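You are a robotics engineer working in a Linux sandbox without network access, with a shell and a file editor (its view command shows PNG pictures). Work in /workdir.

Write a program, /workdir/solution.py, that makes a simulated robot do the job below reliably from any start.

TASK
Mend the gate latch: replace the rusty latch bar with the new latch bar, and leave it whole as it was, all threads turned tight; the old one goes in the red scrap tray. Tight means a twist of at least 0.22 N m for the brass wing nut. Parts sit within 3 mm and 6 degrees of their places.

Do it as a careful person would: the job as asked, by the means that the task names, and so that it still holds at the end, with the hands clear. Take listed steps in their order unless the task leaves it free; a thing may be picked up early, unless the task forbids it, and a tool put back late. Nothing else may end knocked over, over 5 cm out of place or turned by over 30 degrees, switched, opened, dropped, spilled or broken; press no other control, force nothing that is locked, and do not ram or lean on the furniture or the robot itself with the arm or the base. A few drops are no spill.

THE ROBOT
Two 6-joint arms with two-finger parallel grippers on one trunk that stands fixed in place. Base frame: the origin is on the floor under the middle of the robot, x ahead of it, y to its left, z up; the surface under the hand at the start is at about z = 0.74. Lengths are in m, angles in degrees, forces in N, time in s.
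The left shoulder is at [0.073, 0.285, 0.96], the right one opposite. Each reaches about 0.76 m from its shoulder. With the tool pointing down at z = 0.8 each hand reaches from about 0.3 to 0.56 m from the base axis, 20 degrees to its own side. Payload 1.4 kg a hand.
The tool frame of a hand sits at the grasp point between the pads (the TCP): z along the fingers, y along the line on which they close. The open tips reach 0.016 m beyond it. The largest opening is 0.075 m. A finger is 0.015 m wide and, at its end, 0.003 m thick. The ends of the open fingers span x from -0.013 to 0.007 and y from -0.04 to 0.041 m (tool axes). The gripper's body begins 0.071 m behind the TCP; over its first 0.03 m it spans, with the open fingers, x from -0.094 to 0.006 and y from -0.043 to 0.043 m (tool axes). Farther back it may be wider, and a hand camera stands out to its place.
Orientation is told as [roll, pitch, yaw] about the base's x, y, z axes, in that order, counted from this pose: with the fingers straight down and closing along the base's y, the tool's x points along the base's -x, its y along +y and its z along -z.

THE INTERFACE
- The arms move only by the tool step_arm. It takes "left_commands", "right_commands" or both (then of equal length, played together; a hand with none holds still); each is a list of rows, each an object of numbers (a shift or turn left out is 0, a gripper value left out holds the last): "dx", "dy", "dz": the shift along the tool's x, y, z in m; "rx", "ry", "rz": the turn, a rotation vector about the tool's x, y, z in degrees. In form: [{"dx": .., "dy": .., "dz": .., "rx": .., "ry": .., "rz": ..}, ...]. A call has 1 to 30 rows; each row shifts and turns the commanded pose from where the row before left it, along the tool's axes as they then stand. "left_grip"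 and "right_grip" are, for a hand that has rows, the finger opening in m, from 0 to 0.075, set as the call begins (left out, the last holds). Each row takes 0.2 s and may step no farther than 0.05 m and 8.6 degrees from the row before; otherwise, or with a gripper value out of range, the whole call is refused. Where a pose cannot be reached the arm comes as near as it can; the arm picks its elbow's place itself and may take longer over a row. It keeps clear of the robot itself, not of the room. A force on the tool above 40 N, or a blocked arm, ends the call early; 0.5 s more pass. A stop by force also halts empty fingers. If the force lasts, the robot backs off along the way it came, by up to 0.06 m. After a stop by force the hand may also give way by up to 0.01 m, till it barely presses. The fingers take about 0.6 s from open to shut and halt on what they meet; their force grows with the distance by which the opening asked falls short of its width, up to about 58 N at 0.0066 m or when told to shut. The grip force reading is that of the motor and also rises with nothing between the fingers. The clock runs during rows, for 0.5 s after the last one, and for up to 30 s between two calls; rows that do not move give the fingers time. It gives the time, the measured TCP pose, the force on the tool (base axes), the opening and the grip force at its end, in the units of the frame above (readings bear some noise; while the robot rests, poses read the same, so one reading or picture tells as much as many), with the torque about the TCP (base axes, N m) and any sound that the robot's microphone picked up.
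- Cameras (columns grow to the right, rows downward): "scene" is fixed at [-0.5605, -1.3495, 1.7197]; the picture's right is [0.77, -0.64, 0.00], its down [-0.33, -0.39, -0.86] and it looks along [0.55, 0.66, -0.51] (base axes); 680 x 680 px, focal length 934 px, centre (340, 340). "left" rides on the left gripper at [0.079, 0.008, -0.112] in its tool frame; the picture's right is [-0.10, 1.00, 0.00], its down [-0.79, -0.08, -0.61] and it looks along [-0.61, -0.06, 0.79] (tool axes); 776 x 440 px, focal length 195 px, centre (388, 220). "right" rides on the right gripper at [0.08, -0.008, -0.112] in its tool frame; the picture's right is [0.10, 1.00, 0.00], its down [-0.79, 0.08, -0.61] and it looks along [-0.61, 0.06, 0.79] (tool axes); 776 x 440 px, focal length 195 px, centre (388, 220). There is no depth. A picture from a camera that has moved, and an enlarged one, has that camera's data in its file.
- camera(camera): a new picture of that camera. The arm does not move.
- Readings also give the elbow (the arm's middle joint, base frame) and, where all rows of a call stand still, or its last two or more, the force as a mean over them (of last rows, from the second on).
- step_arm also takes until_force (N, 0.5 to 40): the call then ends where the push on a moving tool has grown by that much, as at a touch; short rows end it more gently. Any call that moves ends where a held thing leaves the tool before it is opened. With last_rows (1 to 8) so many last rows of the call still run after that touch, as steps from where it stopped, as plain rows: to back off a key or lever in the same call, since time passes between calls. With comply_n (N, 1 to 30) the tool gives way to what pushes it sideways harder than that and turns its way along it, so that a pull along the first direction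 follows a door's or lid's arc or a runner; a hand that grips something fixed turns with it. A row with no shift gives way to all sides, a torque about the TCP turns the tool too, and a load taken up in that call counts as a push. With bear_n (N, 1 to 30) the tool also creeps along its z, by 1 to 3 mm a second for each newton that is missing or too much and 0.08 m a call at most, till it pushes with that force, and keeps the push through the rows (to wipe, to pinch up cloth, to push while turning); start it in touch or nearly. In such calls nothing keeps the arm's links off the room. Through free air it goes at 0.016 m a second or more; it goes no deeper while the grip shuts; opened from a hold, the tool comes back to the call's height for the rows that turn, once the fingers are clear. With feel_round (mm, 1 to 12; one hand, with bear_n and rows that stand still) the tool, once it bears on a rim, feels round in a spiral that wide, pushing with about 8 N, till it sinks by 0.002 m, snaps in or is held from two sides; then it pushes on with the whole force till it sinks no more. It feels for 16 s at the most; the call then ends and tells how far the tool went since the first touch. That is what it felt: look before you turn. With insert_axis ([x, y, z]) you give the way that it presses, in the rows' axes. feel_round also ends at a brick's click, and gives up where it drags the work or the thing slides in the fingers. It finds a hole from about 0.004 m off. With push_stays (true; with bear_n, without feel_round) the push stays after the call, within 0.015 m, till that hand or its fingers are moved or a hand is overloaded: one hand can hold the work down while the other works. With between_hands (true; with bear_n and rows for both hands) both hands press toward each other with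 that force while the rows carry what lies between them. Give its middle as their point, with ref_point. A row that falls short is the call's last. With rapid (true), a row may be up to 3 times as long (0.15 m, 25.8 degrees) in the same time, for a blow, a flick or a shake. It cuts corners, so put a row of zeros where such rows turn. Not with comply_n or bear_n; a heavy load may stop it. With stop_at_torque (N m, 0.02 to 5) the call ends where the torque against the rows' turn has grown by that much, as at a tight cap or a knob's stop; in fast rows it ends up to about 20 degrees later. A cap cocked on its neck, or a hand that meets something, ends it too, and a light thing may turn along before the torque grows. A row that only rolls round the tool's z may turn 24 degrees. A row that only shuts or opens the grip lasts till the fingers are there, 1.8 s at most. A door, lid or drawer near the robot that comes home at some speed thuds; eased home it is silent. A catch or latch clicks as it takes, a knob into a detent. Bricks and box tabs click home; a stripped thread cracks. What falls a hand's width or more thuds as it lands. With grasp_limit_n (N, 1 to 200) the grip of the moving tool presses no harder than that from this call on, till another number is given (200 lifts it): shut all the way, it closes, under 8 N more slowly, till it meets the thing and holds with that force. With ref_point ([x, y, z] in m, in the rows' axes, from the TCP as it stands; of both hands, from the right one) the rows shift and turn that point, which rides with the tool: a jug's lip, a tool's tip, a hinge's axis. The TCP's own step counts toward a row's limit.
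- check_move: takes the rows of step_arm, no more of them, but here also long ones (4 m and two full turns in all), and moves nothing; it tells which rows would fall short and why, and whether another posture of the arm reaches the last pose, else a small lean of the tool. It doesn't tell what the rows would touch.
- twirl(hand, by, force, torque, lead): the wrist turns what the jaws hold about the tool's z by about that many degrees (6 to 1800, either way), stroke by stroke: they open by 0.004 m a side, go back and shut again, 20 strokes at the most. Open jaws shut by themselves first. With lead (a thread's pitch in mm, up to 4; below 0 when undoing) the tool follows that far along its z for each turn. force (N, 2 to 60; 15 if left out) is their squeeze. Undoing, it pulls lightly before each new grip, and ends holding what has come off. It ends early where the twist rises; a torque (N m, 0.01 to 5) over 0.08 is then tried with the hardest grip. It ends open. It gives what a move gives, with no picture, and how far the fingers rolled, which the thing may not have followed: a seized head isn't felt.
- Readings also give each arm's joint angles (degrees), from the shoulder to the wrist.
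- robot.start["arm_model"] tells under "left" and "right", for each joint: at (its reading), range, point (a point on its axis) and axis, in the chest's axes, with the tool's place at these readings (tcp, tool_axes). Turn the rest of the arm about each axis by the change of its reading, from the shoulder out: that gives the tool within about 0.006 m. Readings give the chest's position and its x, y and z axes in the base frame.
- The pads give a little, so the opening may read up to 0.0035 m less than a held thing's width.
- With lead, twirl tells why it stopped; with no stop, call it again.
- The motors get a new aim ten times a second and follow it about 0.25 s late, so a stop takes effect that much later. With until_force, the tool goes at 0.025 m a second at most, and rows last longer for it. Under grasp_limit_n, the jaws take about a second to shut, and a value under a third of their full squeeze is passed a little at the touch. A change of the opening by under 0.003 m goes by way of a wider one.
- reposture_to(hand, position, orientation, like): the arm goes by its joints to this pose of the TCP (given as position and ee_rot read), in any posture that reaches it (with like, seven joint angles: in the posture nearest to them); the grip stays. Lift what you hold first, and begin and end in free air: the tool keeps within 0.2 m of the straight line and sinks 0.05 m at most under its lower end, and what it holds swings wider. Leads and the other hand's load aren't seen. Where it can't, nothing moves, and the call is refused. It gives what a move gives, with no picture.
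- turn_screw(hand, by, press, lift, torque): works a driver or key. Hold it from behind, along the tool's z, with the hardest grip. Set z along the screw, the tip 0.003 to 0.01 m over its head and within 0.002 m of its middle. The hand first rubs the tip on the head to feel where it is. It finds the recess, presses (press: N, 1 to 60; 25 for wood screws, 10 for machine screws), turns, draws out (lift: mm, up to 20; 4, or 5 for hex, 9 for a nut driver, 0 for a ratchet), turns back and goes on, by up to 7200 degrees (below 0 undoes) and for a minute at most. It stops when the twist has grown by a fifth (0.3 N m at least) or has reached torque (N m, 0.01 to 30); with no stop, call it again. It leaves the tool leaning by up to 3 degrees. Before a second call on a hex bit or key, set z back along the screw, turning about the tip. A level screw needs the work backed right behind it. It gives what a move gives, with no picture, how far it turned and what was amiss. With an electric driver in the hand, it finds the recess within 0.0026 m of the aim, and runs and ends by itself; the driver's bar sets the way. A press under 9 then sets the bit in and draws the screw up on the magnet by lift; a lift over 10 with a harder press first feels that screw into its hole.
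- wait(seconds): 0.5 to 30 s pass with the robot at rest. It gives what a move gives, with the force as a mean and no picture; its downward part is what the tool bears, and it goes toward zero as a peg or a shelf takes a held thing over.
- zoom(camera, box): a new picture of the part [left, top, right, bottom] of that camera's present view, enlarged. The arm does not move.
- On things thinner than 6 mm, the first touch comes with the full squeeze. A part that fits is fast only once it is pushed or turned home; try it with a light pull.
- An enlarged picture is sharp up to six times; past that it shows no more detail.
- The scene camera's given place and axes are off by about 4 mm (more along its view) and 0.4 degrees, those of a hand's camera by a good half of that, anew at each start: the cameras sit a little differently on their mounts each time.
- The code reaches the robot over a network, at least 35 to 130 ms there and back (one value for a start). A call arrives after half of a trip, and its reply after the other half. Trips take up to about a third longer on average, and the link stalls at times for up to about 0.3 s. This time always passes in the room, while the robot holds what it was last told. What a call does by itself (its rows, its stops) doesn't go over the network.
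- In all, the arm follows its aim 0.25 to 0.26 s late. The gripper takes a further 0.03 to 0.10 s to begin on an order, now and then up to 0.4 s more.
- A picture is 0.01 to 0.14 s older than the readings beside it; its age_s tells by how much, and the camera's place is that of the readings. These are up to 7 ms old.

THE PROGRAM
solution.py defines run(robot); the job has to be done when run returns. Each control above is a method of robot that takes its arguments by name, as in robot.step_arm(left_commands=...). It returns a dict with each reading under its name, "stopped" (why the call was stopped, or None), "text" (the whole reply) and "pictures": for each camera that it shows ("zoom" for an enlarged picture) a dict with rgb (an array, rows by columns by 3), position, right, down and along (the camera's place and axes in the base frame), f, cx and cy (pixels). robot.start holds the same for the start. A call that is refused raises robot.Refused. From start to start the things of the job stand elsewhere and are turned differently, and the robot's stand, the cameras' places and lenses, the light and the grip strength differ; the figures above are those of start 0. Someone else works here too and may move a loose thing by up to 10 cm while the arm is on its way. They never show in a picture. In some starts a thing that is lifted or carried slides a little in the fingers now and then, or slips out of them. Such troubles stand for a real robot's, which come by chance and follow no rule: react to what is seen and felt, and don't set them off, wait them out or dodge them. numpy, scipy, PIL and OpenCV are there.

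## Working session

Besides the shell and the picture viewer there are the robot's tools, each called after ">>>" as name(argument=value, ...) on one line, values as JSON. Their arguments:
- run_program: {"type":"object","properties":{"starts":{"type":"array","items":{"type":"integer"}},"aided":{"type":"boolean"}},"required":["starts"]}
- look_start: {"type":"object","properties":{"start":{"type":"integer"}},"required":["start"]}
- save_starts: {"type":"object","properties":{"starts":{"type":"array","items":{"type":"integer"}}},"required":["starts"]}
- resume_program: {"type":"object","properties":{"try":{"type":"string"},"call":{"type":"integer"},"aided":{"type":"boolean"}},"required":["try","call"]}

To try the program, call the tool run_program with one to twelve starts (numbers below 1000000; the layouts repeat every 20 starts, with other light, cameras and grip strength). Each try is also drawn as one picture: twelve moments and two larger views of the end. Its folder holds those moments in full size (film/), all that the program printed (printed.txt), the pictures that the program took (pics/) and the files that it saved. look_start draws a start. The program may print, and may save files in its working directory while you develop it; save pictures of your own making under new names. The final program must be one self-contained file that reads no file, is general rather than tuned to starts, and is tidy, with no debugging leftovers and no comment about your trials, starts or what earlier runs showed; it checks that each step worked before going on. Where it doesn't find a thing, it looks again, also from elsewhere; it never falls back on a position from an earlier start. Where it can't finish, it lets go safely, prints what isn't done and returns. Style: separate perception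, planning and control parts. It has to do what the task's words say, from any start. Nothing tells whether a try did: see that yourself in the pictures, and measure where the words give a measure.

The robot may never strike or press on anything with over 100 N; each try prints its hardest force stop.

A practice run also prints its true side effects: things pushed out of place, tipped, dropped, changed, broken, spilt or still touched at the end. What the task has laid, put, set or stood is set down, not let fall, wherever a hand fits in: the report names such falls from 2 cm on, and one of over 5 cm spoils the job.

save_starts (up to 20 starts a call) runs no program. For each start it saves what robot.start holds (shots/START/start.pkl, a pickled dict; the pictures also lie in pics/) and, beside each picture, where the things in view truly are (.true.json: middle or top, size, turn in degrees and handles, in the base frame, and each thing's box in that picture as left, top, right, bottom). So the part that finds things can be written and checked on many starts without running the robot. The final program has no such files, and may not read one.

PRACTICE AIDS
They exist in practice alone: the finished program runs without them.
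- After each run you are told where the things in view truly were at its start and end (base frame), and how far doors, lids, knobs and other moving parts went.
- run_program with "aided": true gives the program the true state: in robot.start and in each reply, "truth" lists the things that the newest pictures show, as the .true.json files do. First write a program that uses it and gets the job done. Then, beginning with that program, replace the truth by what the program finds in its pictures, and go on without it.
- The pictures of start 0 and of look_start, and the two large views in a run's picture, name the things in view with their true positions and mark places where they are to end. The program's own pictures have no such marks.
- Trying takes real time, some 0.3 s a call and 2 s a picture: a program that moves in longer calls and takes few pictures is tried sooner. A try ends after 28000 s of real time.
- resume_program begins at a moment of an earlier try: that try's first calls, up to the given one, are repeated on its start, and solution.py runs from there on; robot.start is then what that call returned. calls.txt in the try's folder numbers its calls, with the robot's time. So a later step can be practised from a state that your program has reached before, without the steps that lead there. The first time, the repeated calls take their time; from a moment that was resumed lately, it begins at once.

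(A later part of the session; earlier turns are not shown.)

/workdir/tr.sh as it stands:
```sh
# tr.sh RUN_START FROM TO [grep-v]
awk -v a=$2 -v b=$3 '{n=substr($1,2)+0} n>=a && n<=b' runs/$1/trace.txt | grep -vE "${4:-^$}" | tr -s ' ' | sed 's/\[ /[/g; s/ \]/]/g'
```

```bash
cd /workdir && sh tr.sh 017_start99 345 480 align | cut -c1-200 | head -150
```

```text
[345 547s] arm l 1 at [344.6 -21.4 806.3 -0.2 0. -4.3] off [-2.1 -1.6 0.3 -0.3 0.2 -0.2] o37.0 F [-2.6 1.1 1.2] T0.04
[346 548s] arm l 1 at [346.9 -18.9 806.3 -0.1 -0.1 -3.9] off [0.2 1. 0.2 -0.2 0.1 0.2] o37.0 F [-0.8 -1. -0.6] T0.03
[347 549s] arm l 1 at [347.9 -19.7 806.8 -0.1 -0.2 -3.9] off [1.2 0.1 0.8 -0.2 -0. 0.2] o21.2 F [-4.2 2.9 -0.5] T0.04
[347 549s] -- lift left
[348 550s] arm l 4 at [347.5 -19.4 821.7 -0. 0.1 -3.9] off [0.8 0.4 -3.6 -0.1 0.2 0.2] o21.2 F [-0.4 -0.5 -6.5] T0.00
[349 552s] arm l 4 at [345.5 -17.2 839. 0.4 0.5 -3.8] off [-1.2 2.6 -5.5 0.3 0.7 0.3] o21.2 F [0. 0.1 -6.3] T0.01
[350 552s] measure rusty bar True [(0.98, 204)] [-3.9 -1.9 32.1 1.1 0.1] err[2.3 1.6 -0.2] yaw-0.1 tilt1
[350 552s] -- bring left 
[350 552s] transfer left [0.5 0.5 -3.8] [-0.2 -0.3 74.9] c0.3
[351 555s] !! ['stopped in row 11 (left hand): the held thing left the tool; the commanded pose is now the measured one']
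[351 555s] TROUBLE the rusty bar has slipped out of the fingers
[351 555s] -- recover
[351 555s] -- let_go left
[352 556s] arm l 1 at [340.5 95.6 853.6 -1.4 -0.1 35.3] off [0.9 0.1 -1.3 -0.2 -0.1 0.1] o0.0 F [0.6 -0.1 1.4] T0.03
[353 556s] arm l 1 at [340.4 95.8 853.4 -1.3 -0.2 35.3] off [0.9 0.2 -1.5 -0.1 -0.2 0.1] o12.0 F [0.2 -0.2 0.8] T0.03
[354 558s] arm l 4 at [339.7 96.2 883.6 -1. -0.1 35.2] off [0.2 0.6 -3.4 0.1 0.1 0.1] o12.0 F [0.9 0.7 -1.4] T-0.02
[354 558s] == find rusty bar
[355 560s] arm l 5 at [350.6 84.2 899.1 -0.2 0.1 -0.4] off [-0.3 -1.4 -0.9 -0.2 0.1 -0.4] o75.0 F [-2.5 1.9 -0.3] T0.05
[356 560s] seek rusty bar 0.76 [(0.76, 230), (0.76, 230), (0.76, 230)] [-53.9 -35.1 10. 100.1 13.2] err[1.7 4.1 1.8] yaw0.0 tilt100
[357 560s] seek rusty bar 0.86 [(0.86, 223), (0.85, 225), (0.8, 274)] [-54. -35.1 9.9 99. 13.1] err[1.2 4.1 2.] yaw-0.2 tilt100
[357 560s] == set_upright rusty bar
[357 560s] -- grab rusty bar 
[357 560s] transfer None
[357 560s] transfer None
[357 560s] transfer None
[357 560s] TROUBLE no arm has room to take the rusty bar
[357 560s] -- recover
[357 560s] -- let_go left
[358 568s] arm l 1 at [351. 83.3 900.1 -0.4 -0.1 -0.5] off [-0.1 -0.7 -0.1 -0.1 -0.1 -0.1] o75.0 F [-0.9 1.4 0.3] T0.02
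[359 569s] arm l 1 at [351. 83.4 900. -0.4 -0.1 -0.5] off [-0.2 -0.7 -0.1 -0.1 -0.1 -0.1] o75.0 F [-1.7 1.4 0.] T0.03
[360 570s] arm l 1 at [351. 83.3 900. -0.4 -0.1 -0.5] off [-0.1 -0.8 -0.1 -0.1 -0.1 -0.1] o75.0 F [-0.4 1.6 0.5] T0.01
[360 570s] == find rusty bar
[361 571s] arm l 5 at [315.6 10.3 899.7 -0.3 -0. -0.4] off [0.4 -1.8 -0.3 -0.3 -0. -0.4] o75.0 F [-1.9 2.4 -0.8] T-0.03
[362 571s] seek rusty bar 0.82 [(0.82, 254), (0.78, 247), (0.77, 247)] [-52.6 -35.6 14.1 110.2 13.5] err[2.4 3.2 2.7] yaw0.3 tilt100
[363 571s] seek rusty bar 0.88 [(0.88, 251), (0.87, 258), (0.87, 256)] [-52.4 -35.7 13.9 109.8 13.5] err[2.4 3. 2.7] yaw0.3 tilt100
[363 571s] == set_upright rusty bar
[363 571s] -- grab rusty bar 
[363 571s] transfer None
[363 571s] transfer left [-0. -20.2 -155.7] [-0. -40. -90.] c17.8
[363 571s] transfer right [-0. 8. -90.] [0. -50. 60.] c8.0
[363 571s] transfer right [-0. 8. 60.] [0. -50. 60.] c7.1
[363 571s] transfer right [-0. -16. -90.] [-0. 42. -120.] c10.3
[363 571s] transfer right [-0. -24. 60.] [-0. 34. -120.] c8.5
[363 571s] transfer right [-0. 16. -90.] [0. -42. 60.] c10.2
[363 571s] transfer None
[363 571s] transfer right [-0. -24. -90.] [-0. 34. -120.] c9.6
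[363 571s] transfer right [-0. -24. 60.] [-0. 34. -120.] c8.5
[363 571s] transfer left [-0. -20.2 -155.7] [-0. -40. -90.] c25.9
[364 585s] arm l 1 at [314.4 10.5 900.1 -0.2 0.2 -0.3] off [-0.9 -1.6 0.1 -0.2 0.2 -0.3] o37.0 F [-1.7 1.7 -0.3] T0.00
[365 589s] arm l 16 at [311.8 23.2 822. 0.4 -20. -156.] off [2.2 -1.2 -0.4 -0.2 -0.4 -0.2] o37.0 F [-0.5 -0.9 0.4] T0.00
[366 589s] measure rusty bar False [(0.6, 161), (0.25, 109), (0.0, 51)] [-52.4 -35.7 13.9 109.8 13.5] err[1.4 3.1 2.7] yaw0.5 tilt100
[366 589s] measure rusty bar False [] [-52.4 -35.7 13.9 109.8 13.5] err[1.4 3.1 2.7] yaw0.5 tilt100
[366 589s] TROUBLE the rusty bar is not where it was
[366 589s] -- recover
[366 589s] -- let_go left
[367 591s] arm l 1 at [310.8 24.3 820.9 -0. -19.7 -156.1] off [-0.5 0.6 -1.2 0.2 0.2 -0.2] o37.0 F [-1.2 0.7 0.6] T0.01
[368 592s] arm l 1 at [311. 24.2 819.4 0.3 -19.7 -156.2] off [-0.4 0.6 -2.7 0. -0. -0.2] o48.9 F [-0.1 -0.9 -0.1] T-0.02
[369 593s] arm l 4 at [310.6 25.2 852.6 -0.1 -19.8 -156.] off [-0.8 1.6 -1.5 0.3 0.3 -0.1] o48.9 F [0.2 1. -2.7] T0.01
[369 593s] == find rusty bar
[370 597s] arm l 16 at [314.3 11.1 900.7 -0.1 0.1 -0.3] off [-1.1 0. 0.7 -0.1 0.1 -0.3] o75.0 F [-2.7 3.5 -0.6] T0.01
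[371 597s] seek rusty bar 0.83 [(0.83, 207), (0.76, 247), (0.75, 248)] [-52.6 -35.7 13. 107.9 13.4] err[0.8 3.3 2.3] yaw0.5 tilt100
[372 597s] seek rusty bar 0.85 [(0.85, 263), (0.85, 233), (0.78, 246)] [-51.7 -35.2 10.1 108. 13.6] err[1.8 2.6 -0.6] yaw0.6 tilt100
[372 597s] == set_upright rusty bar
[372 597s] -- grab rusty bar 
[372 597s] transfer left [-0. 34. -155.4] [0. -42. -90.] c28.9
[372 597s] transfer left [-0. -22. -155.4] [-0. -40. -90.] c24.5
[372 597s] transfer right [-0. 8. -90.] [0. -50. 60.] c8.1
[372 597s] transfer right [-0. 8. 60.] [0. -50. 60.] c7.0
[372 597s] transfer right [-0. 8. 90.] [0. -50. 60.] c8.3
[372 597s] transfer right [-0. -24. 60.] [-0. 34. -120.] c8.9
[372 597s] transfer right [-0. 8. -90.] [0. -50. 60.] c9.6
[372 597s] transfer None
[372 597s] transfer right [-0. -24. -90.] [-0. 34. -120.] c10.2
[372 597s] transfer right [-0. -24. 60.] [-0. 34. -120.] c8.9
[372 597s] transfer left [-0. -22. -155.4] [-0. -40. -90.] c32.6
[373 611s] arm l 1 at [314.1 11. 901. 0.1 0.2 -0.1] off [-1.2 -0.2 1. 0.1 0.2 -0.1] o37.0 F [-1.5 1.6 -0.8] T-0.04
[374 615s] !! ["left hand out of reach, approached as far as the arm can: row 17 (row 17: the arm would meet the robot's body; short by 0.009 m and 0.0 degrees)"]
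[374 615s] TROUBLE the left arm fell short: out of reach
[374 615s] -- recover
[374 615s] -- let_go left
[375 616s] arm l 1 at [298.9 19.9 826.3 0.2 33.6 -155.2] off [-0. 0.1 -0. 0. 0. -0.] o37.0 F [0. 0. 1.6] T0.03
[376 617s] arm l 1 at [298.5 20.8 825.6 0.1 33.8 -155.3] off [-0.4 1. -0.7 0.2 -0.1 -0.1] o48.9 F [0.3 0.3 0.4] T0.04
[377 618s] arm l 4 at [299.1 20.2 857.1 0.2 33.8 -155.5] off [0.2 0.4 -1.2 0.1 -0.2 -0.3] o48.9 F [-0.6 3.3 -1.6] T0.04
[377 618s] == find rusty bar
[378 622s] arm l 16 at [315.1 8.5 901.3 0.3 -0.4 0.1] off [-0.7 -2.1 1.3 0.3 -0.4 0.1] o75.0 F [3.1 -3.5 1.1] T-0.01
[379 622s] seek rusty bar 0.77 [(0.77, 251), (0.76, 249), (0.75, 251)] [-52. -36.4 10.1 100.9 13.3] err[-0.6 2.2 1.6] yaw0.3 tilt100
[380 622s] seek rusty bar 0.85 [(0.85, 265), (0.85, 263), (0.78, 251)] [-50.8 -35.2 11.2 110.4 13.5] err[2.1 1.8 -0.3] yaw0.5 tilt100
[380 622s] == set_upright rusty bar
[380 622s] -- grab rusty bar 
[380 622s] transfer None
[380 622s] transfer left [-0. -19.6 -155.5] [-0. -40. -90.] c23.2
[380 622s] transfer right [-0. 8. -90.] [0. -50. 60.] c8.1
[380 622s] transfer right [-0. 8. 60.] [0. -50. 60.] c7.0
[380 622s] transfer right [-0. 8. 90.] [0. -50. 60.] c8.3
[380 622s] transfer right [-0. -24. 60.] [-0. 34. -120.] c8.9
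[380 622s] transfer right [-0. 8. -90.] [0. -50. 60.] c9.6
[380 622s] transfer None
[380 622s] transfer right [-0. -24. -90.] [-0. 34. -120.] c10.2
[380 622s] transfer right [-0. -24. 60.] [-0. 34. -120.] c8.9
[380 622s] transfer left [-0. -19.6 -155.5] [-0. -40. -90.] c31.3
[381 636s] arm l 1 at [314.6 9.8 900.5 0.4 -0.1 0.2] off [-1.2 -0.8 0.5 0.4 -0.1 0.2] o37.0 F [0.6 -0.8 -0.3] T0.00
[382 640s] arm l 16 at [309.8 23.5 820.3 -0.1 -19.2 -155.] off [0.6 0.4 0.8 0.3 -0.4 0.4] o37.0 F [0.6 0.4 0.8] T0.05
[383 640s] measure rusty bar True [(0.91, 158), (0.29, 102), (0.0, 56)] [-51.5 -34.4 3.9 99.8 15.2] err[0.6 1.8 -0.3] yaw2.3 tilt100
[383 640s] measure rusty bar True [] [-53.1 -29. 10. 99.8 13.2] err[6.2 4.7 1.9] yaw0.3 tilt100
[384 643s] arm l 5 at [311.5 23.4 797.6 0.3 -29. -155.6] off [-2.9 -3.1 8. 0.2 -1.2 0.2] o37.0 F [-0.6 -0.5 4.2] T0.01
[385 643s] measure rusty bar True [(0.56, 137), (0.36, 70), (0.0, 49)] [-50.8 -24.2 11.7 101.3 6.7] err[2. 1.3 0.2] yaw-6.2 tilt99
[385 643s] measure rusty bar True [] [-50. -26.7 10.1 101.3 8.1] err[-0.9 -0.2 1.5] yaw-4.8 tilt99
[385 643s] TROUBLE the rusty bar is not between the fingers
[385 643s] -- recover
[385 643s] -- let_go left
[386 644s] arm l 1 at [308.9 21. 799.5 -0.4 -27.7 -155.2] off [-3.3 -2.1 1.7 1.2 -0.8 0.2] o37.0 F [3. -2.1 -1.5] T-0.04
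[387 645s] arm l 1 at [309.1 20.8 800.5 0.1 -27.5 -155.3] off [-3.1 -2.3 2.7 0.9 -1.1 0.3] o48.9 F [1.2 -0.9 -1.] T-0.03
[388 646s] arm l 4 at [309.1 20.5 832.5 0.2 -27.5 -155.3] off [-3.1 -2.6 2.7 0.8 -1.1 0.3] o48.9 F [0.4 0.4 -1.9] T-0.06
[388 646s] == find rusty bar
[389 650s] arm l 16 at [310.6 5.1 901.7 1. -1.3 0.4] off [-2.5 -2.7 1.7 1. -1.3 0.4] o75.0 F [1.1 -0.7 0.2] T-0.05
[390 650s] seek rusty bar 0.79 [(0.79, 246), (0.77, 254), (0.76, 225)] [-52.1 -36.6 10.1 100.8 13.3] err[-0.9 2.3 1.6] yaw0.3 tilt100
[391 650s] seek rusty bar 0.89 [(0.89, 250), (0.78, 254), (0.77, 228)] [-52.3 -36. 14.9 111.9 13.6] err[1.3 3.3 3.] yaw0.7 tilt100
[391 650s] == set_upright rusty bar
[391 650s] -- grab rusty bar 
[391 650s] transfer None
[391 650s] transfer left [-0. -18.1 -155.3] [-0. -40. -90.] c19.0
[391 650s] transfer right [-0. 8. -90.] [0. -50. 60.] c8.1
[391 650s] transfer right [-0. 8. 60.] [0. -50. 60.] c7.0
[391 650s] transfer right [-0. 8. 90.] [0. -50. 60.] c8.1
[391 650s] transfer right [-0. -24. 60.] [-0. 34. -120.] c9.0
[391 650s] transfer right [-0. 8. -90.] [0. -50. 60.] c9.5
[391 650s] transfer None
[391 650s] transfer right [-0. -24. -90.] [-0. 34. -120.] c10.3
[391 650s] transfer right [-0. -24. 60.] [-0. 34. -120.] c9.0
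[391 650s] transfer left [-0. -18.1 -155.3] [-0. -40. -90.] c27.1
[392 664s] arm l 1 at [309. 5.3 901.8 1.2 -1.2 0.3] off [-4.1 -2.5 1.8 1.2 -1.2 0.3] o37.0 F [-2.1 1.5 -0.5] T-0.02
[393 668s] arm l 16 at [307.8 23.5 823.8 -0.4 -16.6 -154.5] off [-0.4 -1. 1. 1. -1.2 0.7] o37.0 F [1.2 -2.6 0.4] T0.02
[394 668s] measure rusty bar False [(0.53, 146), (0.25, 108), (0.0, 60)] [-52.3 -36. 14.9 111.9 13.6] err[1.2 3.3 3.] yaw0.7 tilt100
[394 668s] measure rusty bar False [] [-52.3 -36. 14.9 111.9 13.6] err[1.2 3.3 3.] yaw0.7 tilt100
[394 668s] TROUBLE the rusty bar is not where it was
[394 668s] -- recover
[394 668s] -- let_go left
[395 670s] arm l 1 at [304.6 21.2 824. -0.9 -15.2 -154.4] off [-2.6 -1.7 0. 1. -1. 0.2] o37.0 F [3.3 -3.3 -0.8] T-0.07
[396 671s] arm l 1 at [304.2 21.6 823.8 -1. -15.3 -154.4] off [-3. -1.3 -0.2 1.1 -0.9 0.2] o48.9 F [1.3 0.2 -0.2] T-0.03
[397 672s] arm l 4 at [304.6 20.4 857. -1. -15.3 -154.3] off [-2.6 -2.5 1. 1. -0.9 0.2] o48.9 F [-0.6 1.7 -1.5] T-0.04
[397 672s] == find rusty bar
[398 676s] arm l 15 at [310.9 9.4 899.6 1.1 -0.6 0.5] off [-4.3 -1.8 -0.4 1.1 -0.6 0.5] o75.0 F [-1.6 0.9 -0.4] T-0.01
[399 676s] seek rusty bar 0.78 [(0.78, 249), (0.76, 246), (0.76, 246)] [142.9 11.4 12.9 111.7 -166.3] err[-11. 29.7 1.1] yaw0.8 tilt100
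[400 676s] seek rusty bar 0.0 [(0.77, 244), (0.76, 256), (0.76, 256)] [142.9 11.4 12.9 111.7 -166.3] err[-11. 29.7 1.1] yaw0.8 tilt100
[401 685s] arm l 8 at [337.7 10.7 902.4 -0.5 -0.8 70.2] off [-2.6 -0.6 2.4 0.6 -0.7 0.2] o75.0 F [2.3 -2.2 0.9] T-0.02
[402 685s] seek rusty bar 0.83 [(0.83, 192), (0.82, 229), (0.82, 197)] [-48.7 -34.4 11. 103.8 13.4] err[2.3 -0.2 1.6] yaw0.4 tilt100
[403 685s] seek rusty bar 0.87 [(0.87, 241), (0.81, 189), (0.79, 197)] [-49.5 -35.2 10.5 102.7 13.6] err[1.7 0.4 1.4] yaw0.7 tilt100
[403 685s] == set_upright rusty bar
[403 685s] -- grab rusty bar 
[403 685s] transfer None
```

```bash
cd /workdir && sh tr.sh 017_start99 403 500 'align|transfer right| arm ' | cut -c1-170 | head -90
```

```text
[403 685s] seek rusty bar 0.87 [(0.87, 241), (0.81, 189), (0.79, 197)] [-49.5 -35.2 10.5 102.7 13.6] err[1.7 0.4 1.4] yaw0.7 tilt100
[403 685s] == set_upright rusty bar
[403 685s] -- grab rusty bar 
[403 685s] transfer None
[403 685s] transfer None
[407 707s] measure rusty bar True [(0.83, 238), (0.45, 188), (0.0, 83)] [-51.5 -34.6 4.1 100.6 15.5] err[0.4 2.1 -0.1] yaw2.5 tilt100
[407 707s] measure rusty bar True [] [-50.6 -39.5 10.1 100.6 13.3] err[-3.4 0.5 1.7] yaw0.4 tilt100
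[409 709s] measure rusty bar True [(0.83, 203), (0.54, 153), (0.0, 74)] [-51.4 -34.4 4.1 99.5 15.4] err[0.3 1.9 0.5] yaw2.4 tilt99
[409 709s] measure rusty bar True [] [-50.9 -37.2 7. 99.5 13.1] err[-1.7 1.1 -1.1] yaw0.2 tilt99
[409 709s] TROUBLE the rusty bar is not between the fingers
[409 709s] -- recover
[409 709s] -- let_go right
[412 713s] == find rusty bar
[414 715s] seek rusty bar 0.82 [(0.82, 259), (0.78, 256), (0.78, 253)] [-51.5 -35.9 14.8 111.6 13.9] err[1.8 2.8 2.9] yaw0.9 tilt101
[415 715s] seek rusty bar 0.88 [(0.88, 259), (0.84, 268), (0.78, 221)] [-51.3 -36.1 14.5 111.1 13.9] err[1.7 2.6 2.9] yaw1.0 tilt101
[415 715s] == set_upright rusty bar
[415 715s] -- grab rusty bar 
[415 715s] transfer None
[415 715s] transfer None
[418 730s] measure rusty bar True [(0.82, 231), (0.28, 182), (0.0, 105)] [-50.8 -34.8 4.2 100.7 15.8] err[0.9 1.5 0.2] yaw2.8 tilt101
[418 730s] measure rusty bar True [] [-49.7 -40.8 10.1 100.7 13.6] err[-4.1 -0.5 1.7] yaw0.6 tilt101
[420 732s] measure rusty bar True [(0.83, 170), (0.55, 97), (0.0, 68)] [-50.9 -34.4 3.9 99. 15.7] err[0.4 1.7 0.1] yaw2.8 tilt99
[420 732s] measure rusty bar True [] [-49.8 -40.8 9.9 99. 13.6] err[-5. -0.4 2.] yaw0.7 tilt99
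[425 738s] -- lift right
[426 739s] -- put right 
[426 739s] -- bring right 
[428 746s] -- press_down right 
[429 748s] -- let_go right
[433 751s] measure rusty bar True [(0.85, 245), (0.45, 160), (0.0, 262)] [305.4 -194. -21.9 89.9 77.2] err[-1. 0.8 -0.1] yaw-1.8 tilt90
[433 751s] measure rusty bar True [] [305.3 -194. -22.2 89.9 78.3] err[-1. 1. 1.9] yaw-0.7 tilt90
[435 757s] measure rusty bar True [(0.86, 232), (0.85, 232), (0.28, 195)] [305.7 -193.8 -21.7 89.7 77.1] err[-0.8 0.6 0.1] yaw-1.8 tilt90
[435 757s] measure rusty bar True [] [305.8 -193.8 -22.2 89.7 78.3] err[-0.7 0.5 1.9] yaw-0.7 tilt90
[437 759s] measure rusty bar True [(0.86, 209), (0.86, 209), (0.33, 105)] [305.3 -193.9 -21.4 89.7 77.] err[-0.9 1. 0.1] yaw-1.9 tilt90
[437 759s] measure rusty bar True [] [305.7 -193.9 -22.2 89.7 78.3] err[-0.8 0.7 1.9] yaw-0.7 tilt90
[442 764s] -- lift right
[443 765s] -- put right 
[443 765s] -- bring right 
[445 774s] -- press_down right 
[446 775s] -- let_go right
[450 778s] measure rusty bar False [(0.55, 180)] [403.8 30.4 -28. 31. -131.5] err[5. 4.7 6.5] yaw0.5 tilt0
[450 778s] seek rusty bar 0.91 [(0.91, 246), (0.91, 246), (0.91, 246)] [400.2 30.3 -36.5 0.1 -132.] err[0. 0.9 1.1] yaw0.0 tilt0
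[450 778s] == scrap rusty bar
[453 786s] seek scrap tray 0.97 [(0.97, 124), (0.97, 124), (0.97, 124)] [339.3 217.2 740. 0. -0.3] err[-0.7 2.2 -0.5] yaw-0.3 tilt0
[453 786s] -- grab rusty bar 
[456 796s] measure rusty bar True [(0.93, 151)] [400.3 29. -37. 0.2 -132.3] err[-0.9 1. 0.8] yaw-0.3 tilt0
[458 797s] measure rusty bar True [(0.95, 132)] [401.2 28.8 -36.4 0.1 -132.5] err[-0.9 0.3 1.] yaw-0.4 tilt0
[462 801s] -- lift right
[464 802s] measure rusty bar True [(0.95, 136)] [401.7 31.7 -22.7 0.6 -132.4] err[-1.1 1.4 0.6] yaw-0.4 tilt1
[464 802s] -- bring right 
[467 811s] measure rusty bar True [(0.89, 133)] [-94.1 145.5 11. 1.5 -101.5] err[0.8 2.2 1.7] yaw-0.4 tilt1
[468 811s] seek scrap tray 0.97 [(0.97, 125), (0.97, 125), (0.97, 125)] [340.2 218.8 740. 0. -0.5] err[0.2 3.8 -0.5] yaw-0.5 tilt0
[468 811s] -- bring right 
[469 814s] -- put right 
[469 814s] -- bring right 
[471 815s] measure rusty bar True [(0.9, 133)] [-97.2 148.2 -16.2 1.4 -101.6] err[0.6 2.6 1.6] yaw-0.5 tilt2
[471 815s] -- press_down right 
[472 817s] -- let_go right
[476 820s] measure rusty bar True [(0.93, 167)] [-99. 145.8 -30.8 0.3 -101.5] err[1.2 2.5 2.6] yaw-0.4 tilt0
[476 820s] == fit new bar
[476 820s] -- grab new bar 
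[478 826s] measure new bar True [(0.89, 218)] [385.7 -180.7 -36.5 0.4 67.8] err[-0.4 0.4 0.6] yaw-0.1 tilt0
[480 827s] measure new bar True [(0.87, 219)] [385.3 -180.3 -36.5 0.4 67.9] err[-0. 1. 0.5] yaw-0.0 tilt0
[484 831s] -- lift right
[486 832s] measure new bar True [(0.89, 205)] [385.4 -179.5 -22.5 0.4 67.7] err[-0.4 0.6 0.4] yaw-0.3 tilt0
[486 832s] -- thread_on right 
[488 839s] measure new bar True [(0.93, 205)] [-2.7 2.1 37.3 0.7 0.3] err[1. 1.8 0.3] yaw0.3 tilt1
[490 840s] measure new bar True [(0.93, 205)] [-1.3 -0.2 27.8 0.3 0.1] err[1. 1.2 -0.3] yaw0.1 tilt0
[495 844s] measure new bar True [(0.93, 205)] [-0.2 1. 24.4 0.2 -0.1] err[0.9 2. -0.5] yaw-0.0 tilt0
[497 847s] measure new bar True [(0.91, 205)] [-0.1 0.9 23.3 0.3 0.2] err[0.3 2.1 0.4] yaw0.2 tilt0
[499 848s] measure new bar True [(0.92, 205)] [-0.1 0.9 23.4 0.3 0.2] err[0.3 2.1 0.4] yaw0.2 tilt0
```

```bash
cd /workdir && cat src/a_geometry.py src/b_models.py
```

```text
"""Mend the gate latch: swap the rusty bar for the new one and screw the latch together again.

The hand cameras measure every part against a solid model of it. The latch board is the
reference from which each arm learns how far its true pose lies from its readings.
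"""
import collections
import contextlib
import itertools
from dataclasses import dataclass

import cv2
import numpy as np
from scipy.spatial import ConvexHull
from scipy.spatial.transform import Rotation

# ======================================================================================
# Geometry: poses are 4 x 4 matrices in metres, angles are in degrees unless told otherwise
# ======================================================================================

MM = 0.001
DEG = np.pi / 180
FINGERS_DOWN = np.diag([-1.0, 1.0, -1.0, 1.0])


def frame(rotation, position):
    pose = np.eye(4)
    pose[:3, :3], pose[:3, 3] = rotation, position
    return pose


def shift(x=0.0, y=0.0, z=0.0):
    return frame(np.eye(3), (x, y, z))


def rodrigues(vector):
    return cv2.Rodrigues(np.array(vector, float))[0]


def turn(x=0.0, y=0.0, z=0.0):
    return frame(rodrigues(np.array([x, y, z]) * DEG), 0.0)


def planar(x, y, z, yaw):
    return shift(x, y, z) @ turn(z=yaw)


def inverse(pose):
    return frame(pose[:3, :3].T, -pose[:3, :3].T @ pose[:3, 3])


def apply(pose, points):
    """Carry points by a pose, or a list of points by each of a stack of poses."""
    origin = pose[:3, 3] if pose.ndim == 2 else pose[:, None, :3, 3]
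    return np.asarray(points, float) @ np.swapaxes(pose[..., :3, :3], -1, -2) + origin


def raised(pose, height):
    return shift(z=height) @ pose


def from_vector(vector):
    """The pose for a shift and a rotation vector in radians."""
    return frame(rodrigues(vector[3:]), vector[:3])


def to_vector(pose):
    return np.r_[pose[:3, 3], Rotation.from_matrix(pose[:3, :3]).as_rotvec()]


def difference(goal, pose):
    """Shift and rotation vector, in the outer frame's axes, that take pose to goal."""
    rotation = Rotation.from_matrix(goal[..., :3, :3] @ np.swapaxes(pose[..., :3, :3], -1, -2))
    return np.concatenate([goal[..., :3, 3] - pose[..., :3, 3], rotation.as_rotvec()], axis=-1)


def apart(one, two, points=((0.0, 0.0, 0.0),)):
    """The farthest that any of a body's points lies apart in two poses."""
    return np.linalg.norm(apply(one, points) - apply(two, points), axis=-1).max()


def displaced(pose, vector):
    return frame(rodrigues(vector[3:]) @ pose[:3, :3], pose[:3, 3] + vector[:3])


def yaw_of(pose):
    return np.arctan2(pose[1, 0] - pose[0, 1], pose[0, 0] + pose[1, 1]) / DEG


def tilt_of(pose):
    return np.arccos(np.clip(pose[2, 2], -1, 1)) / DEG


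def wrap(angle, period=360.0):
    return (angle + period / 2) % period - period / 2


def unit(vectors):
    return vectors / (np.linalg.norm(vectors, axis=-1, keepdims=True) + 1e-12)


def orthonormal(matrix):
    left, _, right = np.linalg.svd(matrix)
    return left @ right


def spread(across, height, tilt, yaw):
    """Standard deviations of a pose, given in millimetres and degrees."""
    return np.array([across * MM, across * MM, height * MM, tilt * DEG, tilt * DEG, yaw * DEG])


def box_distance(points, low, high):
    return np.linalg.norm(points - np.clip(points, low, high), axis=-1)


def scattered(points, count):
    """So many of the points, as far from each other as may be."""
    chosen, gaps = [], np.linalg.norm(points - points.mean(axis=0), axis=1)
    for _ in range(count):
        chosen.append(points[gaps.argmax()])
        gaps = np.minimum(gaps, np.linalg.norm(points - chosen[-1], axis=1))
    return np.array(chosen)


class Solid:
    """A rigid body made of convex pieces (corners in mm), with points along its edges.

    rims lists the mouths of its bores as (x, y, z, radius, facing up or down), and creases
    tells how many of the two creases of a bevel show in a picture."""

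    def __init__(self, pieces, rims=(), spacing=2.0, creases=0):
        self.corners = [np.asarray(piece, float) * MM for piece in pieces]
        hulls = [ConvexHull(corners) for corners in self.corners]
        self.planes = [np.unique(hull.equations.round(7), axis=0) for hull in hulls]
        samples = np.array([s for hull in hulls for s in self._edges(hull, spacing * MM)])
        point, _, one, two = samples.transpose(1, 0, 2)
        probes = (one + two, one - two, two - one)
        filled = np.sum([self.distance(point + 0.1 * MM * unit(p)) < 0 for p in probes], axis=0)
        samples = list(samples[filled % 2 == 0]) + [s for rim in rims for s in self._rim(*rim)]
        self.points, self.tangents, self.face_a, self.face_b = np.array(samples).transpose(1, 0, 2)
        outer = np.minimum(np.abs(self.face_a[:, 2]), np.abs(self.face_b[:, 2])) < 0.1
        bend = np.sum(self.face_a * self.face_b, axis=1)
        self.sharp = bend < np.where(creases + outer >= 2, 0.75, 0.5)
        self.extremes = scattered(self.points, 40)
        self.low, self.high = self.points.min(axis=0), self.points.max(axis=0)
        self.middle = (self.low + self.high) / 2

    @staticmethod
    def _edges(hull, spacing):
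        for face, neighbours in enumerate(hull.neighbors):
            for corner, other in enumerate(neighbours):
                one, two = hull.equations[face, :3], hull.equations[other, :3]
                if other > face and one @ two < 0.9995:
                    start, end = hull.points[np.delete(hull.simplices[face], corner)]
                    count = max(1, round(np.linalg.norm(end - start) / spacing))
                    for share in (np.arange(count) + 0.5) / count:
                        yield start + share * (end - start), unit(end - start), one, two

    @staticmethod
    def _rim(x, y, z, radius, facing):
        for cos, sin in circle(1.0, count=24):
            point = np.array([x + radius * cos, y + radius * sin, z]) * MM
            yield np.array([point, (-sin, cos, 0), (0, 0, facing), (-cos, -sin, 0)])

    def distance(self, points):
        """How far points lie outside the body, at the least; negative inside it."""
        return np.min([(points @ p[:, :3].T + p[:, 3]).max(axis=-1) for p in self.planes], axis=0)

    def hides(self, eye, points, margin=-0.05 * MM):
        """Which points lie behind the body, grown by margin, as seen from eye."""
        hidden = np.zeros(len(points), bool)
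        rays = points - eye
        directions = unit(rays)
        for corners, planes in zip(self.corners, self.planes):
            middle = corners.mean(axis=0) - eye
            radius = np.linalg.norm(corners - eye - middle, axis=1).max() + abs(margin)
            near = np.flatnonzero(middle @ middle - (directions @ middle) ** 2 < radius ** 2)
            slope = rays[near] @ planes[:, :3].T + 1e-15
            crossing = (margin - planes[:, :3] @ eye - planes[:, 3]) / slope
            enters = np.where(slope < 0, crossing, 0.0).max(axis=1)
            leaves = np.where(slope > 0, crossing, 1.0).min(axis=1)
            hidden[near[enters < leaves]] = True
        return hidden

    def visible_edges(self, eye):
        """Indices of the points on contours and sharp creases that can be seen from eye."""
        sight = eye - self.points
        front_a = np.sum(sight * self.face_a, axis=1) > 0
        front_b = np.sum(sight * self.face_b, axis=1) > 0
        index = np.flatnonzero((front_a != front_b) | (front_a & self.sharp))
        return index[~self.hides(eye, self.points[index])]


def circle(radius, x=0.0, y=0.0, count=32):
    angle = np.arange(count) * 2 * np.pi / count
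    return np.c_[x + radius * np.cos(angle), y + radius * np.sin(angle)]


def mirrored(half):
    """The outline, symmetric about the x axis, of which half is the upper side."""
    return np.array(list(half) + [(x, -y) for x, y in reversed(half) if y], float)


def inset(outline, distance):
    sides = unit(np.roll(outline, -1, axis=0) - outline)
    inward = np.c_[-sides[:, 1], sides[:, 0]]
    inward *= np.sign(inward[0] @ (np.mean(outline, axis=0) - outline[0]))
    previous = np.roll(inward, 1, axis=0)
    mitre = (inward + previous) / (1 + np.sum(inward * previous, axis=1))[:, None]
    return outline + distance * mitre


def prism(outline, bottom, top, bevel=0.0):
    levels = [(outline, bottom + bevel), (outline, top - bevel)]
    if bevel:
        levels += [(inset(np.array(outline, float), bevel), z) for z in (bottom, top)]
    return [(x, y, z) for ring, z in levels for x, y in ring]


def lathe(profile, x=0.0, y=0.0):
    """A round piece about an upright axis, from (radius, height) pairs."""
    return [(u, v, z) for radius, z in profile for u, v in circle(radius, x, y)]


def block(x0, x1, y0, y1, z0, z1):
    return list(itertools.product((x0, x1), (y0, y1), (z0, z1)))
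# ======================================================================================
# The things of the job. Each has its origin in its underside, with z up
# ======================================================================================

TABLE = 0.74
WOOD = 28 * MM
PLATE = 3 * MM
STUD_TOP = 63.4 * MM
STUDS = {"pivot": (-125, 0), "near": (55, -34), "far": (55, 34)}
KNOB = np.array([100, 0, 27]) * MM
TRAY_FLOOR = 4 * MM
PITCH = 1.25 * MM
FINGERTIP = 16 * MM
LEANS = (0, -8, 8, -16, 16, -24, 24, -32, 32)
WING_DOWN = 19


def on_table(pose):
    return planar(*pose[:2, 3], TABLE, yaw_of(pose))


def board_model():
    pieces = [prism(mirrored([(-164.9, 64.8), (164.9, 64.8)]), 0.6, 27.2, 0.9),
              prism(mirrored([(-158, 0), (-140, 26), (23, 26)]), 28, 30.9, 0.6),
              prism(mirrored([(19.9, 26), (40.1, 52), (70, 52), (110.1, 0)]), 28, 30.9, 0.6)]
    for name, (x, y) in STUDS.items():
        post = 37 if name == "pivot" else 46
        pieces += [prism(circle(10.9, x, y), 30.9, post),
                   lathe([(4, post), (4, 62.6), (3.2, STUD_TOP / MM)], x, y)]
    return Solid(pieces, spacing=4)


def bar_model():
    return Solid([prism(circle(15), 0, 8),
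                  prism(mirrored([(8, 10.9), (241, 10.9), (245, 6.9)]), 0, 8, 0.6),
                  prism(circle(7, 100), 8, 18.7),
                  lathe([(7, 18.4), (11, 19.9), (11, 32), (5.9, 37)], 100)],
                 [(0, 0, 8, 4.35, 1)], spacing=7, creases=1)


def rosette_model():
    lobes = np.add.outer(np.arange(8) * 45, [-4, 4]).ravel() * DEG
    return Solid([prism(19.5 * np.c_[np.cos(lobes), np.sin(lobes)], 0, 8, 0.8)],
                 [(0, 0, 8, 4.35, 1)], creases=2)


def strap_model():
    ends = [prism(circle(13.04, 0, y), 0, 8) for y in (-34, 34)]
    return Solid(ends + [prism(mirrored([(-8.95, 28), (8.95, 28)]), 0, 8, 0.6)],
                 [(0, y, 8, 4.35, 1) for y in (-34, 34)])


def nut_model():
    wing = [(7, 2.5), (13.75, 5.25), (17.85, 12), (16.7, 20), (12.2, 20.85), (6.5, 10.1)]
    wings = [[(side * x, y, z) for x, z, y in prism(wing, -2.06, 2.06, 0.4)] for side in (-1, 1)]
    return Solid([prism(circle(8.55), 0, 11.2)] + wings,
                 [(0, 0, 11.2, 4.15, 1), (0, 0, 0, 4.15, -1)], spacing=1.5)


def leaflet_model():
    return Solid([[(x, y + back, z) for x in (-210, 210) for y, z in ((-55, 0), (17, 297))
                   for back in (0, 2)]], spacing=6)


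def leaflet_border(margin):
    """Points along the upper part of the leaflet's outline, so far outside it."""
    sides = [(side * (210 + margin), z) for side in (-1, 1) for z in range(80, 290, 25)]
    top = [(x, 297 + margin) for x in range(-195, 196, 39)]
    return [(x, 0.242 * z - 55, z) for x, z in sides + top]


def tray_border(margin):
    """Points along the tray's rim, so far outside it."""
    half = [(x, 55 + margin) for x in range(-120, 121, 60)] + [(150 + margin, y) for y in (-25, 25)]
    return [(side * x, side * y, 22) for x, y in half for side in (-1, 1)]


@dataclass(eq=False)
class Grasp:
    """The tool's pose in a part's frame, the part's width there, and how little it is liked."""

    pose: np.ndarray
    width: float
    dislike: float = 0.0

    @property
    def opening(self):
        return min(self.width + 15 * MM, 47 * MM)

    @property
    def sidelong(self):
        return tilt_of(self.pose @ FINGERS_DOWN) > 41


def tool_at(point, yaw, lean):
    """The tool's pose with the fingertips down at point (mm); it leans about its closing line."""
    clear = 4 * abs(np.cos(lean * DEG)) + 6 * abs(np.sin(lean * DEG))
    return (shift(*np.add(point, (0, 0, clear)) * MM) @ turn(z=yaw) @ turn(y=lean)
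            @ FINGERS_DOWN @ shift(1.5 * MM, 0, 4 * MM - FINGERTIP))


def grasps_at(point, yaws, width, dislike=0.0, leans=LEANS):
    return [Grasp(tool_at(point, yaw, lean), width * MM, dislike) for yaw in yaws for lean in leans]


def resting(roll=0, spin=0, height=0):
    """The pose over the ground of a part that is rolled over, and spun about its own axis."""
    return shift(z=height * MM) @ turn(x=roll) @ turn(z=spin)


def sidelong_grasps(x, z, height, yaws, width, dislike=0.0):
    """Grasps at a point of a part that lies on either side with its origin so high."""
    return [Grasp(inverse(resting(90 * side, 0, height)) @ grasp.pose, grasp.width, dislike)
            for side in (-1, 1)
            for grasp in grasps_at((x, -side * z, 1.5), yaws, width, leans=range(-48, 49, 8))]


def nut_grasp(yaw, lean):
    """A wing nut is held by the hub at a yaw of 0 and by the tips of its wings at 90."""
    by_hub = abs(wrap(yaw, 180)) < 45
    return Grasp(tool_at((0, 0, 3), yaw, lean), (17 if by_hub else 35.7) * MM, 0.5 * by_hub)


@dataclass(eq=False)
class Kind:
    """What a thing looks like and, for a part, how it is taken. Lengths are in mm here."""

    solid: Solid
    paint: list                  # its usual colour, and then any that it takes on in the shade
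    spots: list                  # points that show that colour
    coarseness: float            # the step in which it is sought
    beside: list = ()            # for each spot, a point that does not show the colour
    least_seen: float = 0.5      # the share of its edges that has to be in view to know it by
    symmetry: int = 360
    yaws: tuple = None           # the range of its yaw, if it cannot be turned just anyhow
    rests: tuple = (resting(),)  # the ways it can lie
    holes: tuple = ((0, 0, 0),)
    grasps: list = ()
    sidelong: list = ()          # its grasps when it has toppled
    weight: float = 0


# A colour is given by ranges of log red/green, log green/blue and log brightness; the table is 0.
TAN = [((0.05, 0.14), (0.08, 0.22), (-1.1, 0.1))]
RUST = [((0.22, 0.6), (0.1, 0.45), (-1.8, 0.1))]
IRON = [((-0.08, 0.02), (-0.16, -0.035), (-2.2, 0.1)), ((-0.08, 0.03), (-0.1, 0.04), (-2.3, -1.1))]
BRASS = [((0.0, 0.45), (0.45, 2.5), (-2.2, 0.4))]
RED = [((0.35, 1.5), (-0.1, 0.3), (-2.0, 0.1))]
PAPER = [((-0.05, 0.05), (-0.06, 0.08), (-0.4, 0.4))]
WELL_LIT = [((-3, 3), (-3, 3), (-1.3, 3))]

BOARD = Kind(board_model(), TAN,
             [(x, y, 28) for x in (-140, -80, -20, 110, 145) for y in (-50, 52)], 8)
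TRAY = Kind(Solid([block(-150, 150, -54.5, 54.5, 0, 29)], spacing=5), RED,
            tray_border(-12), 8, tray_border(22), least_seen=0.4, symmetry=180)
TRAY_WALLS = Solid([np.multiply(wall, (side, side, 1)) for side in (-1, 1) for wall in
                    (block(-145, 145, 50, 55, 0, 30), block(145, 150, -55, 55, 0, 30))], spacing=20)
LEAFLET = Kind(leaflet_model(), PAPER, leaflet_border(-12), 8, leaflet_border(12),
               least_seen=0.18, yaws=(-112, -68))
BAR_GRASPS = [grasp for yaw in range(0, 360, 15)
              for grasp in grasps_at((100, 0, 13), [yaw], 22, np.cos(yaw * DEG) ** 2)]
NEW_BAR, RUSTY_BAR = (
    Kind(bar_model(), paint, [(x, 0, 7) for x in (12, 40, 70, 100, 140, 170, 200, 235)], 5,
         rests=(resting(), resting(95, 0, 13), resting(-95, 0, 13)), weight=4.0,
         grasps=BAR_GRASPS, sidelong=sidelong_grasps(100, 26, 11, (90, 270), 22))
    for paint in (IRON, RUST))
ROSETTE = Kind(rosette_model(), IRON, [(x, y, 7) for x, y in circle(12, count=8)], 2.5,
               symmetry=45, weight=0.6, grasps=grasps_at((0, 0, 1.5), np.arange(22.5, 360, 45), 36))
STRAP = Kind(strap_model(), IRON, [(0, y, 7) for y in (-43, -24, -8, 8, 24, 43)], 3,
             symmetry=180, weight=1.1, holes=((0, -34, 0), (0, 34, 0)),
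             grasps=[grasp for y, width in ((0, 18), (-12, 18), (12, 18), (-34, 26), (34, 26))
                     for grasp in grasps_at((0, y, 1.5), (90, 270), width, abs(y) / 5)])
NUT = Kind(nut_model(), BRASS, [(-13, 0, 13), (13, 0, 13), (0, -6, 6), (0, 6, 6)], 2,
           symmetry=180, weight=0.25,
           rests=(resting(), resting(90, WING_DOWN, 8.5), resting(90, -WING_DOWN, 8.5),
                  resting(123, 0, 13.3)),
           grasps=[nut_grasp(yaw, lean) for yaw in range(0, 360, 90) for lean in LEANS]
           + [grasp for x in (-13, 13) for grasp in grasps_at((x, 0, 12), (0, 180), 4.1, 4.0)],
           sidelong=sidelong_grasps(0, 12, 8.5, (90, 270), 35.7)
           + sidelong_grasps(0, 7.5, 8.5, (0, 180), 13.5, 3.0))


@dataclass(eq=False)
class Thing:
    """One thing in the room: where it was last seen, and its seat in the board's frame."""

    name: str
    kind: Kind
    seat: np.ndarray = None
    pose: np.ndarray = None

    @property
    def middle(self):
        return apply(self.pose, self.kind.solid.middle)

    @property
    def outline(self):
        return apply(self.pose, self.kind.solid.extremes)

    @property
    def toppled(self):
        return bool(self.kind.sidelong) and tilt_of(self.pose) > 45

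    @property
    def lies_flat(self):
        return self.toppled or self.kind.solid.high[2] < 10 * MM


# ======================================================================================
# The robot's body
# ======================================================================================


def finger_model(side):
    levels = [[(5.1, 0, 15), (-6.3, 0, 15), (6.0, 2.45, 15), (-6.3, 2, 15)],
              [(5.9, 0.65, -11.4), (-29.5, 0.65, -11.4), (5.3, 7.75, -11.4), (-29.5, 3, -11.4)],
              [(5.4, 3.9, -57.5), (-45.8, 3.9, -57.5), (6.0, 26.2, -57.5), (-45.8, 5, -57.5)]]
    return Solid([np.array(a + b) * (1, side, 1) for a, b in zip(levels, levels[1:])], spacing=1)


def finger_skin(heights):
    """Points (mm) on the front edge, the back and the rear edge of a finger."""
    levels = np.array([[(5.4, 26.2, -57.5), (-20, 16, -57.5), (-45.8, 5, -57.5)],
                       [(5.3, 7.8, -11.4), (-12, 5.4, -11.4), (-29.5, 2, -11.4)],
                       [(6.0, 1.5, 16.0), (0, 1.5, 16.0), (-6.0, 1, 16.0)]])
    return np.concatenate([[np.interp(heights, edge[:, 2], values) for values in edge.T]
                           for edge in levels.transpose(1, 0, 2)], axis=1).T


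FINGERS = {side: finger_model(side) for side in (-1, 1)}
FINGER_SKIN = np.r_[finger_skin(np.linspace(16, -38.8, 11)), [(-100, 25, -64)]]
SHOULDERS = shift(z=0.96)
SHELF = Solid([block(-100, 163, -437, 437, 793, 855)], spacing=4)
CAMERA = np.array([88, 0, -122]) * MM
PALM = Solid([block(-94, 8, -65, 65, -66, -54), block(-94, 2, -48, 48, -79, -66),
              prism(circle(34, -44, count=12), -220, -79)])


def on_both_fingers(poses, points, opening):
    """Where some points of a finger, in mm, lie on both fingers for a stack of tool poses."""
    points = np.array(points) * MM + np.reshape(opening, (-1, 1, 1)) * (0, 0.5, 0)
    return apply(poses, np.concatenate([points, points * (1, -1, 1)], axis=1))


class Kinematics:
    """The joint chain of one arm. Joint angles are in radians, one set or a stack of them."""

    JOINTS = [0, 1, 3, 4, 5, 6]
    LEAST_ELBOW_BEND = 30 * DEG

    def __init__(self, model, chest):
        def listed(key):
            return np.array(model[key], float)[self.JOINTS]

        self.home = listed("at") * DEG
        self.limits = listed("range").T * DEG
        self.limits[0, 2] = self.LEAST_ELBOW_BEND
        self.points = apply(chest, listed("point"))
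        self.axes = unit(listed("axis")) @ chest[:3, :3].T
        self.tool = chest @ frame(orthonormal(np.transpose(model["tool_axes"])), model["tcp"])
        self.twists = np.zeros((6, 4, 4))
        self.twists[:, :3, :3] = np.cross(np.eye(3), self.axes[:, None])
        self.twists[:, :3, 3] = np.cross(self.points, self.axes)

    def chain(self, joints):
        """The tool's pose, and a point and the direction of each joint's axis."""
        angles = (joints - self.home)[..., None, None]
        steps = (np.eye(4) + np.sin(angles) * self.twists
                 + (1 - np.cos(angles)) * (self.twists @ self.twists))
        links = np.stack(list(itertools.accumulate(np.moveaxis(steps, -3, 0), np.matmul)), -3)
        points, axes = (np.einsum("...jab,jb->...ja", links[..., :3, :3], vectors)
                        for vectors in (self.points, self.axes))
        return links[..., 5, :, :] @ self.tool, points + links[..., :3, 3], axes

    def forward(self, joints):
        """The tool's pose, and for each joint the shift and turn that it gives the tool."""
        pose, points, axes = self.chain(joints)
        return pose, np.concatenate([np.cross(axes, pose[..., None, :3, 3] - points), axes], -1)

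    def solve(self, goal, joints=None):
        """Joint angles, elbow up or near the given ones, for a pose, and whether they reach it."""
        if joints is None:
            away = goal[..., :2, 3] - self.points[0, :2]
            bearing = np.arctan2(away[..., 1], away[..., 0])
            roll = wrap(bearing - np.arctan2(-goal[..., 0, 1], goal[..., 1, 1]), 2 * np.pi)
            joints = np.stack(np.broadcast_arrays(bearing, 0.5, 1.9, 0.75, np.pi / 2, roll), -1)
            joints[..., [0, 5]] *= np.sign(self.axes[0, 2])
        for _ in range(14):
            pose, slopes = self.forward(joints)
            error = difference(goal, pose)
            reached = np.abs(error).max(axis=-1) < 2e-5
            if reached.all():
                break
            normal = slopes @ np.swapaxes(slopes, -1, -2) + 1e-5 * np.eye(6)
            step = np.linalg.solve(normal, slopes @ error[..., None])[..., 0]
            joints = joints + step / np.maximum(1.0, 2 * np.abs(step).max(axis=-1, keepdims=True))
        return joints, reached

    def balls(self, joints, opening):
        """Centres and radii of balls round camera, hand and wrist for a stack of postures."""
        poses, points, _ = self.chain(joints)
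        body = apply(poses, [CAMERA, (-0.044, 0, -0.11), (-0.044, 0, -0.167)])
        motor = body[:, 2] + 73 * MM * unit(points[:, 4] - body[:, 2])
        wrist = np.stack([motor, points[:, 3]], axis=1)
        palm = on_both_fingers(poses, [(-6.6, 43, -75), (-94, 43, -75)], 0.0)
        edge = np.linspace((6, 3, 16), (5.3, 25, -58), 6)
        fingers = on_both_fingers(poses, [*edge, (5.3, 25, -70), (-100, 25, -64)], opening)
        return (np.concatenate([body, wrist, palm, fingers], axis=1),
                np.array([22, 33, 33, 33, 40] + [0] * 20) * MM)
```

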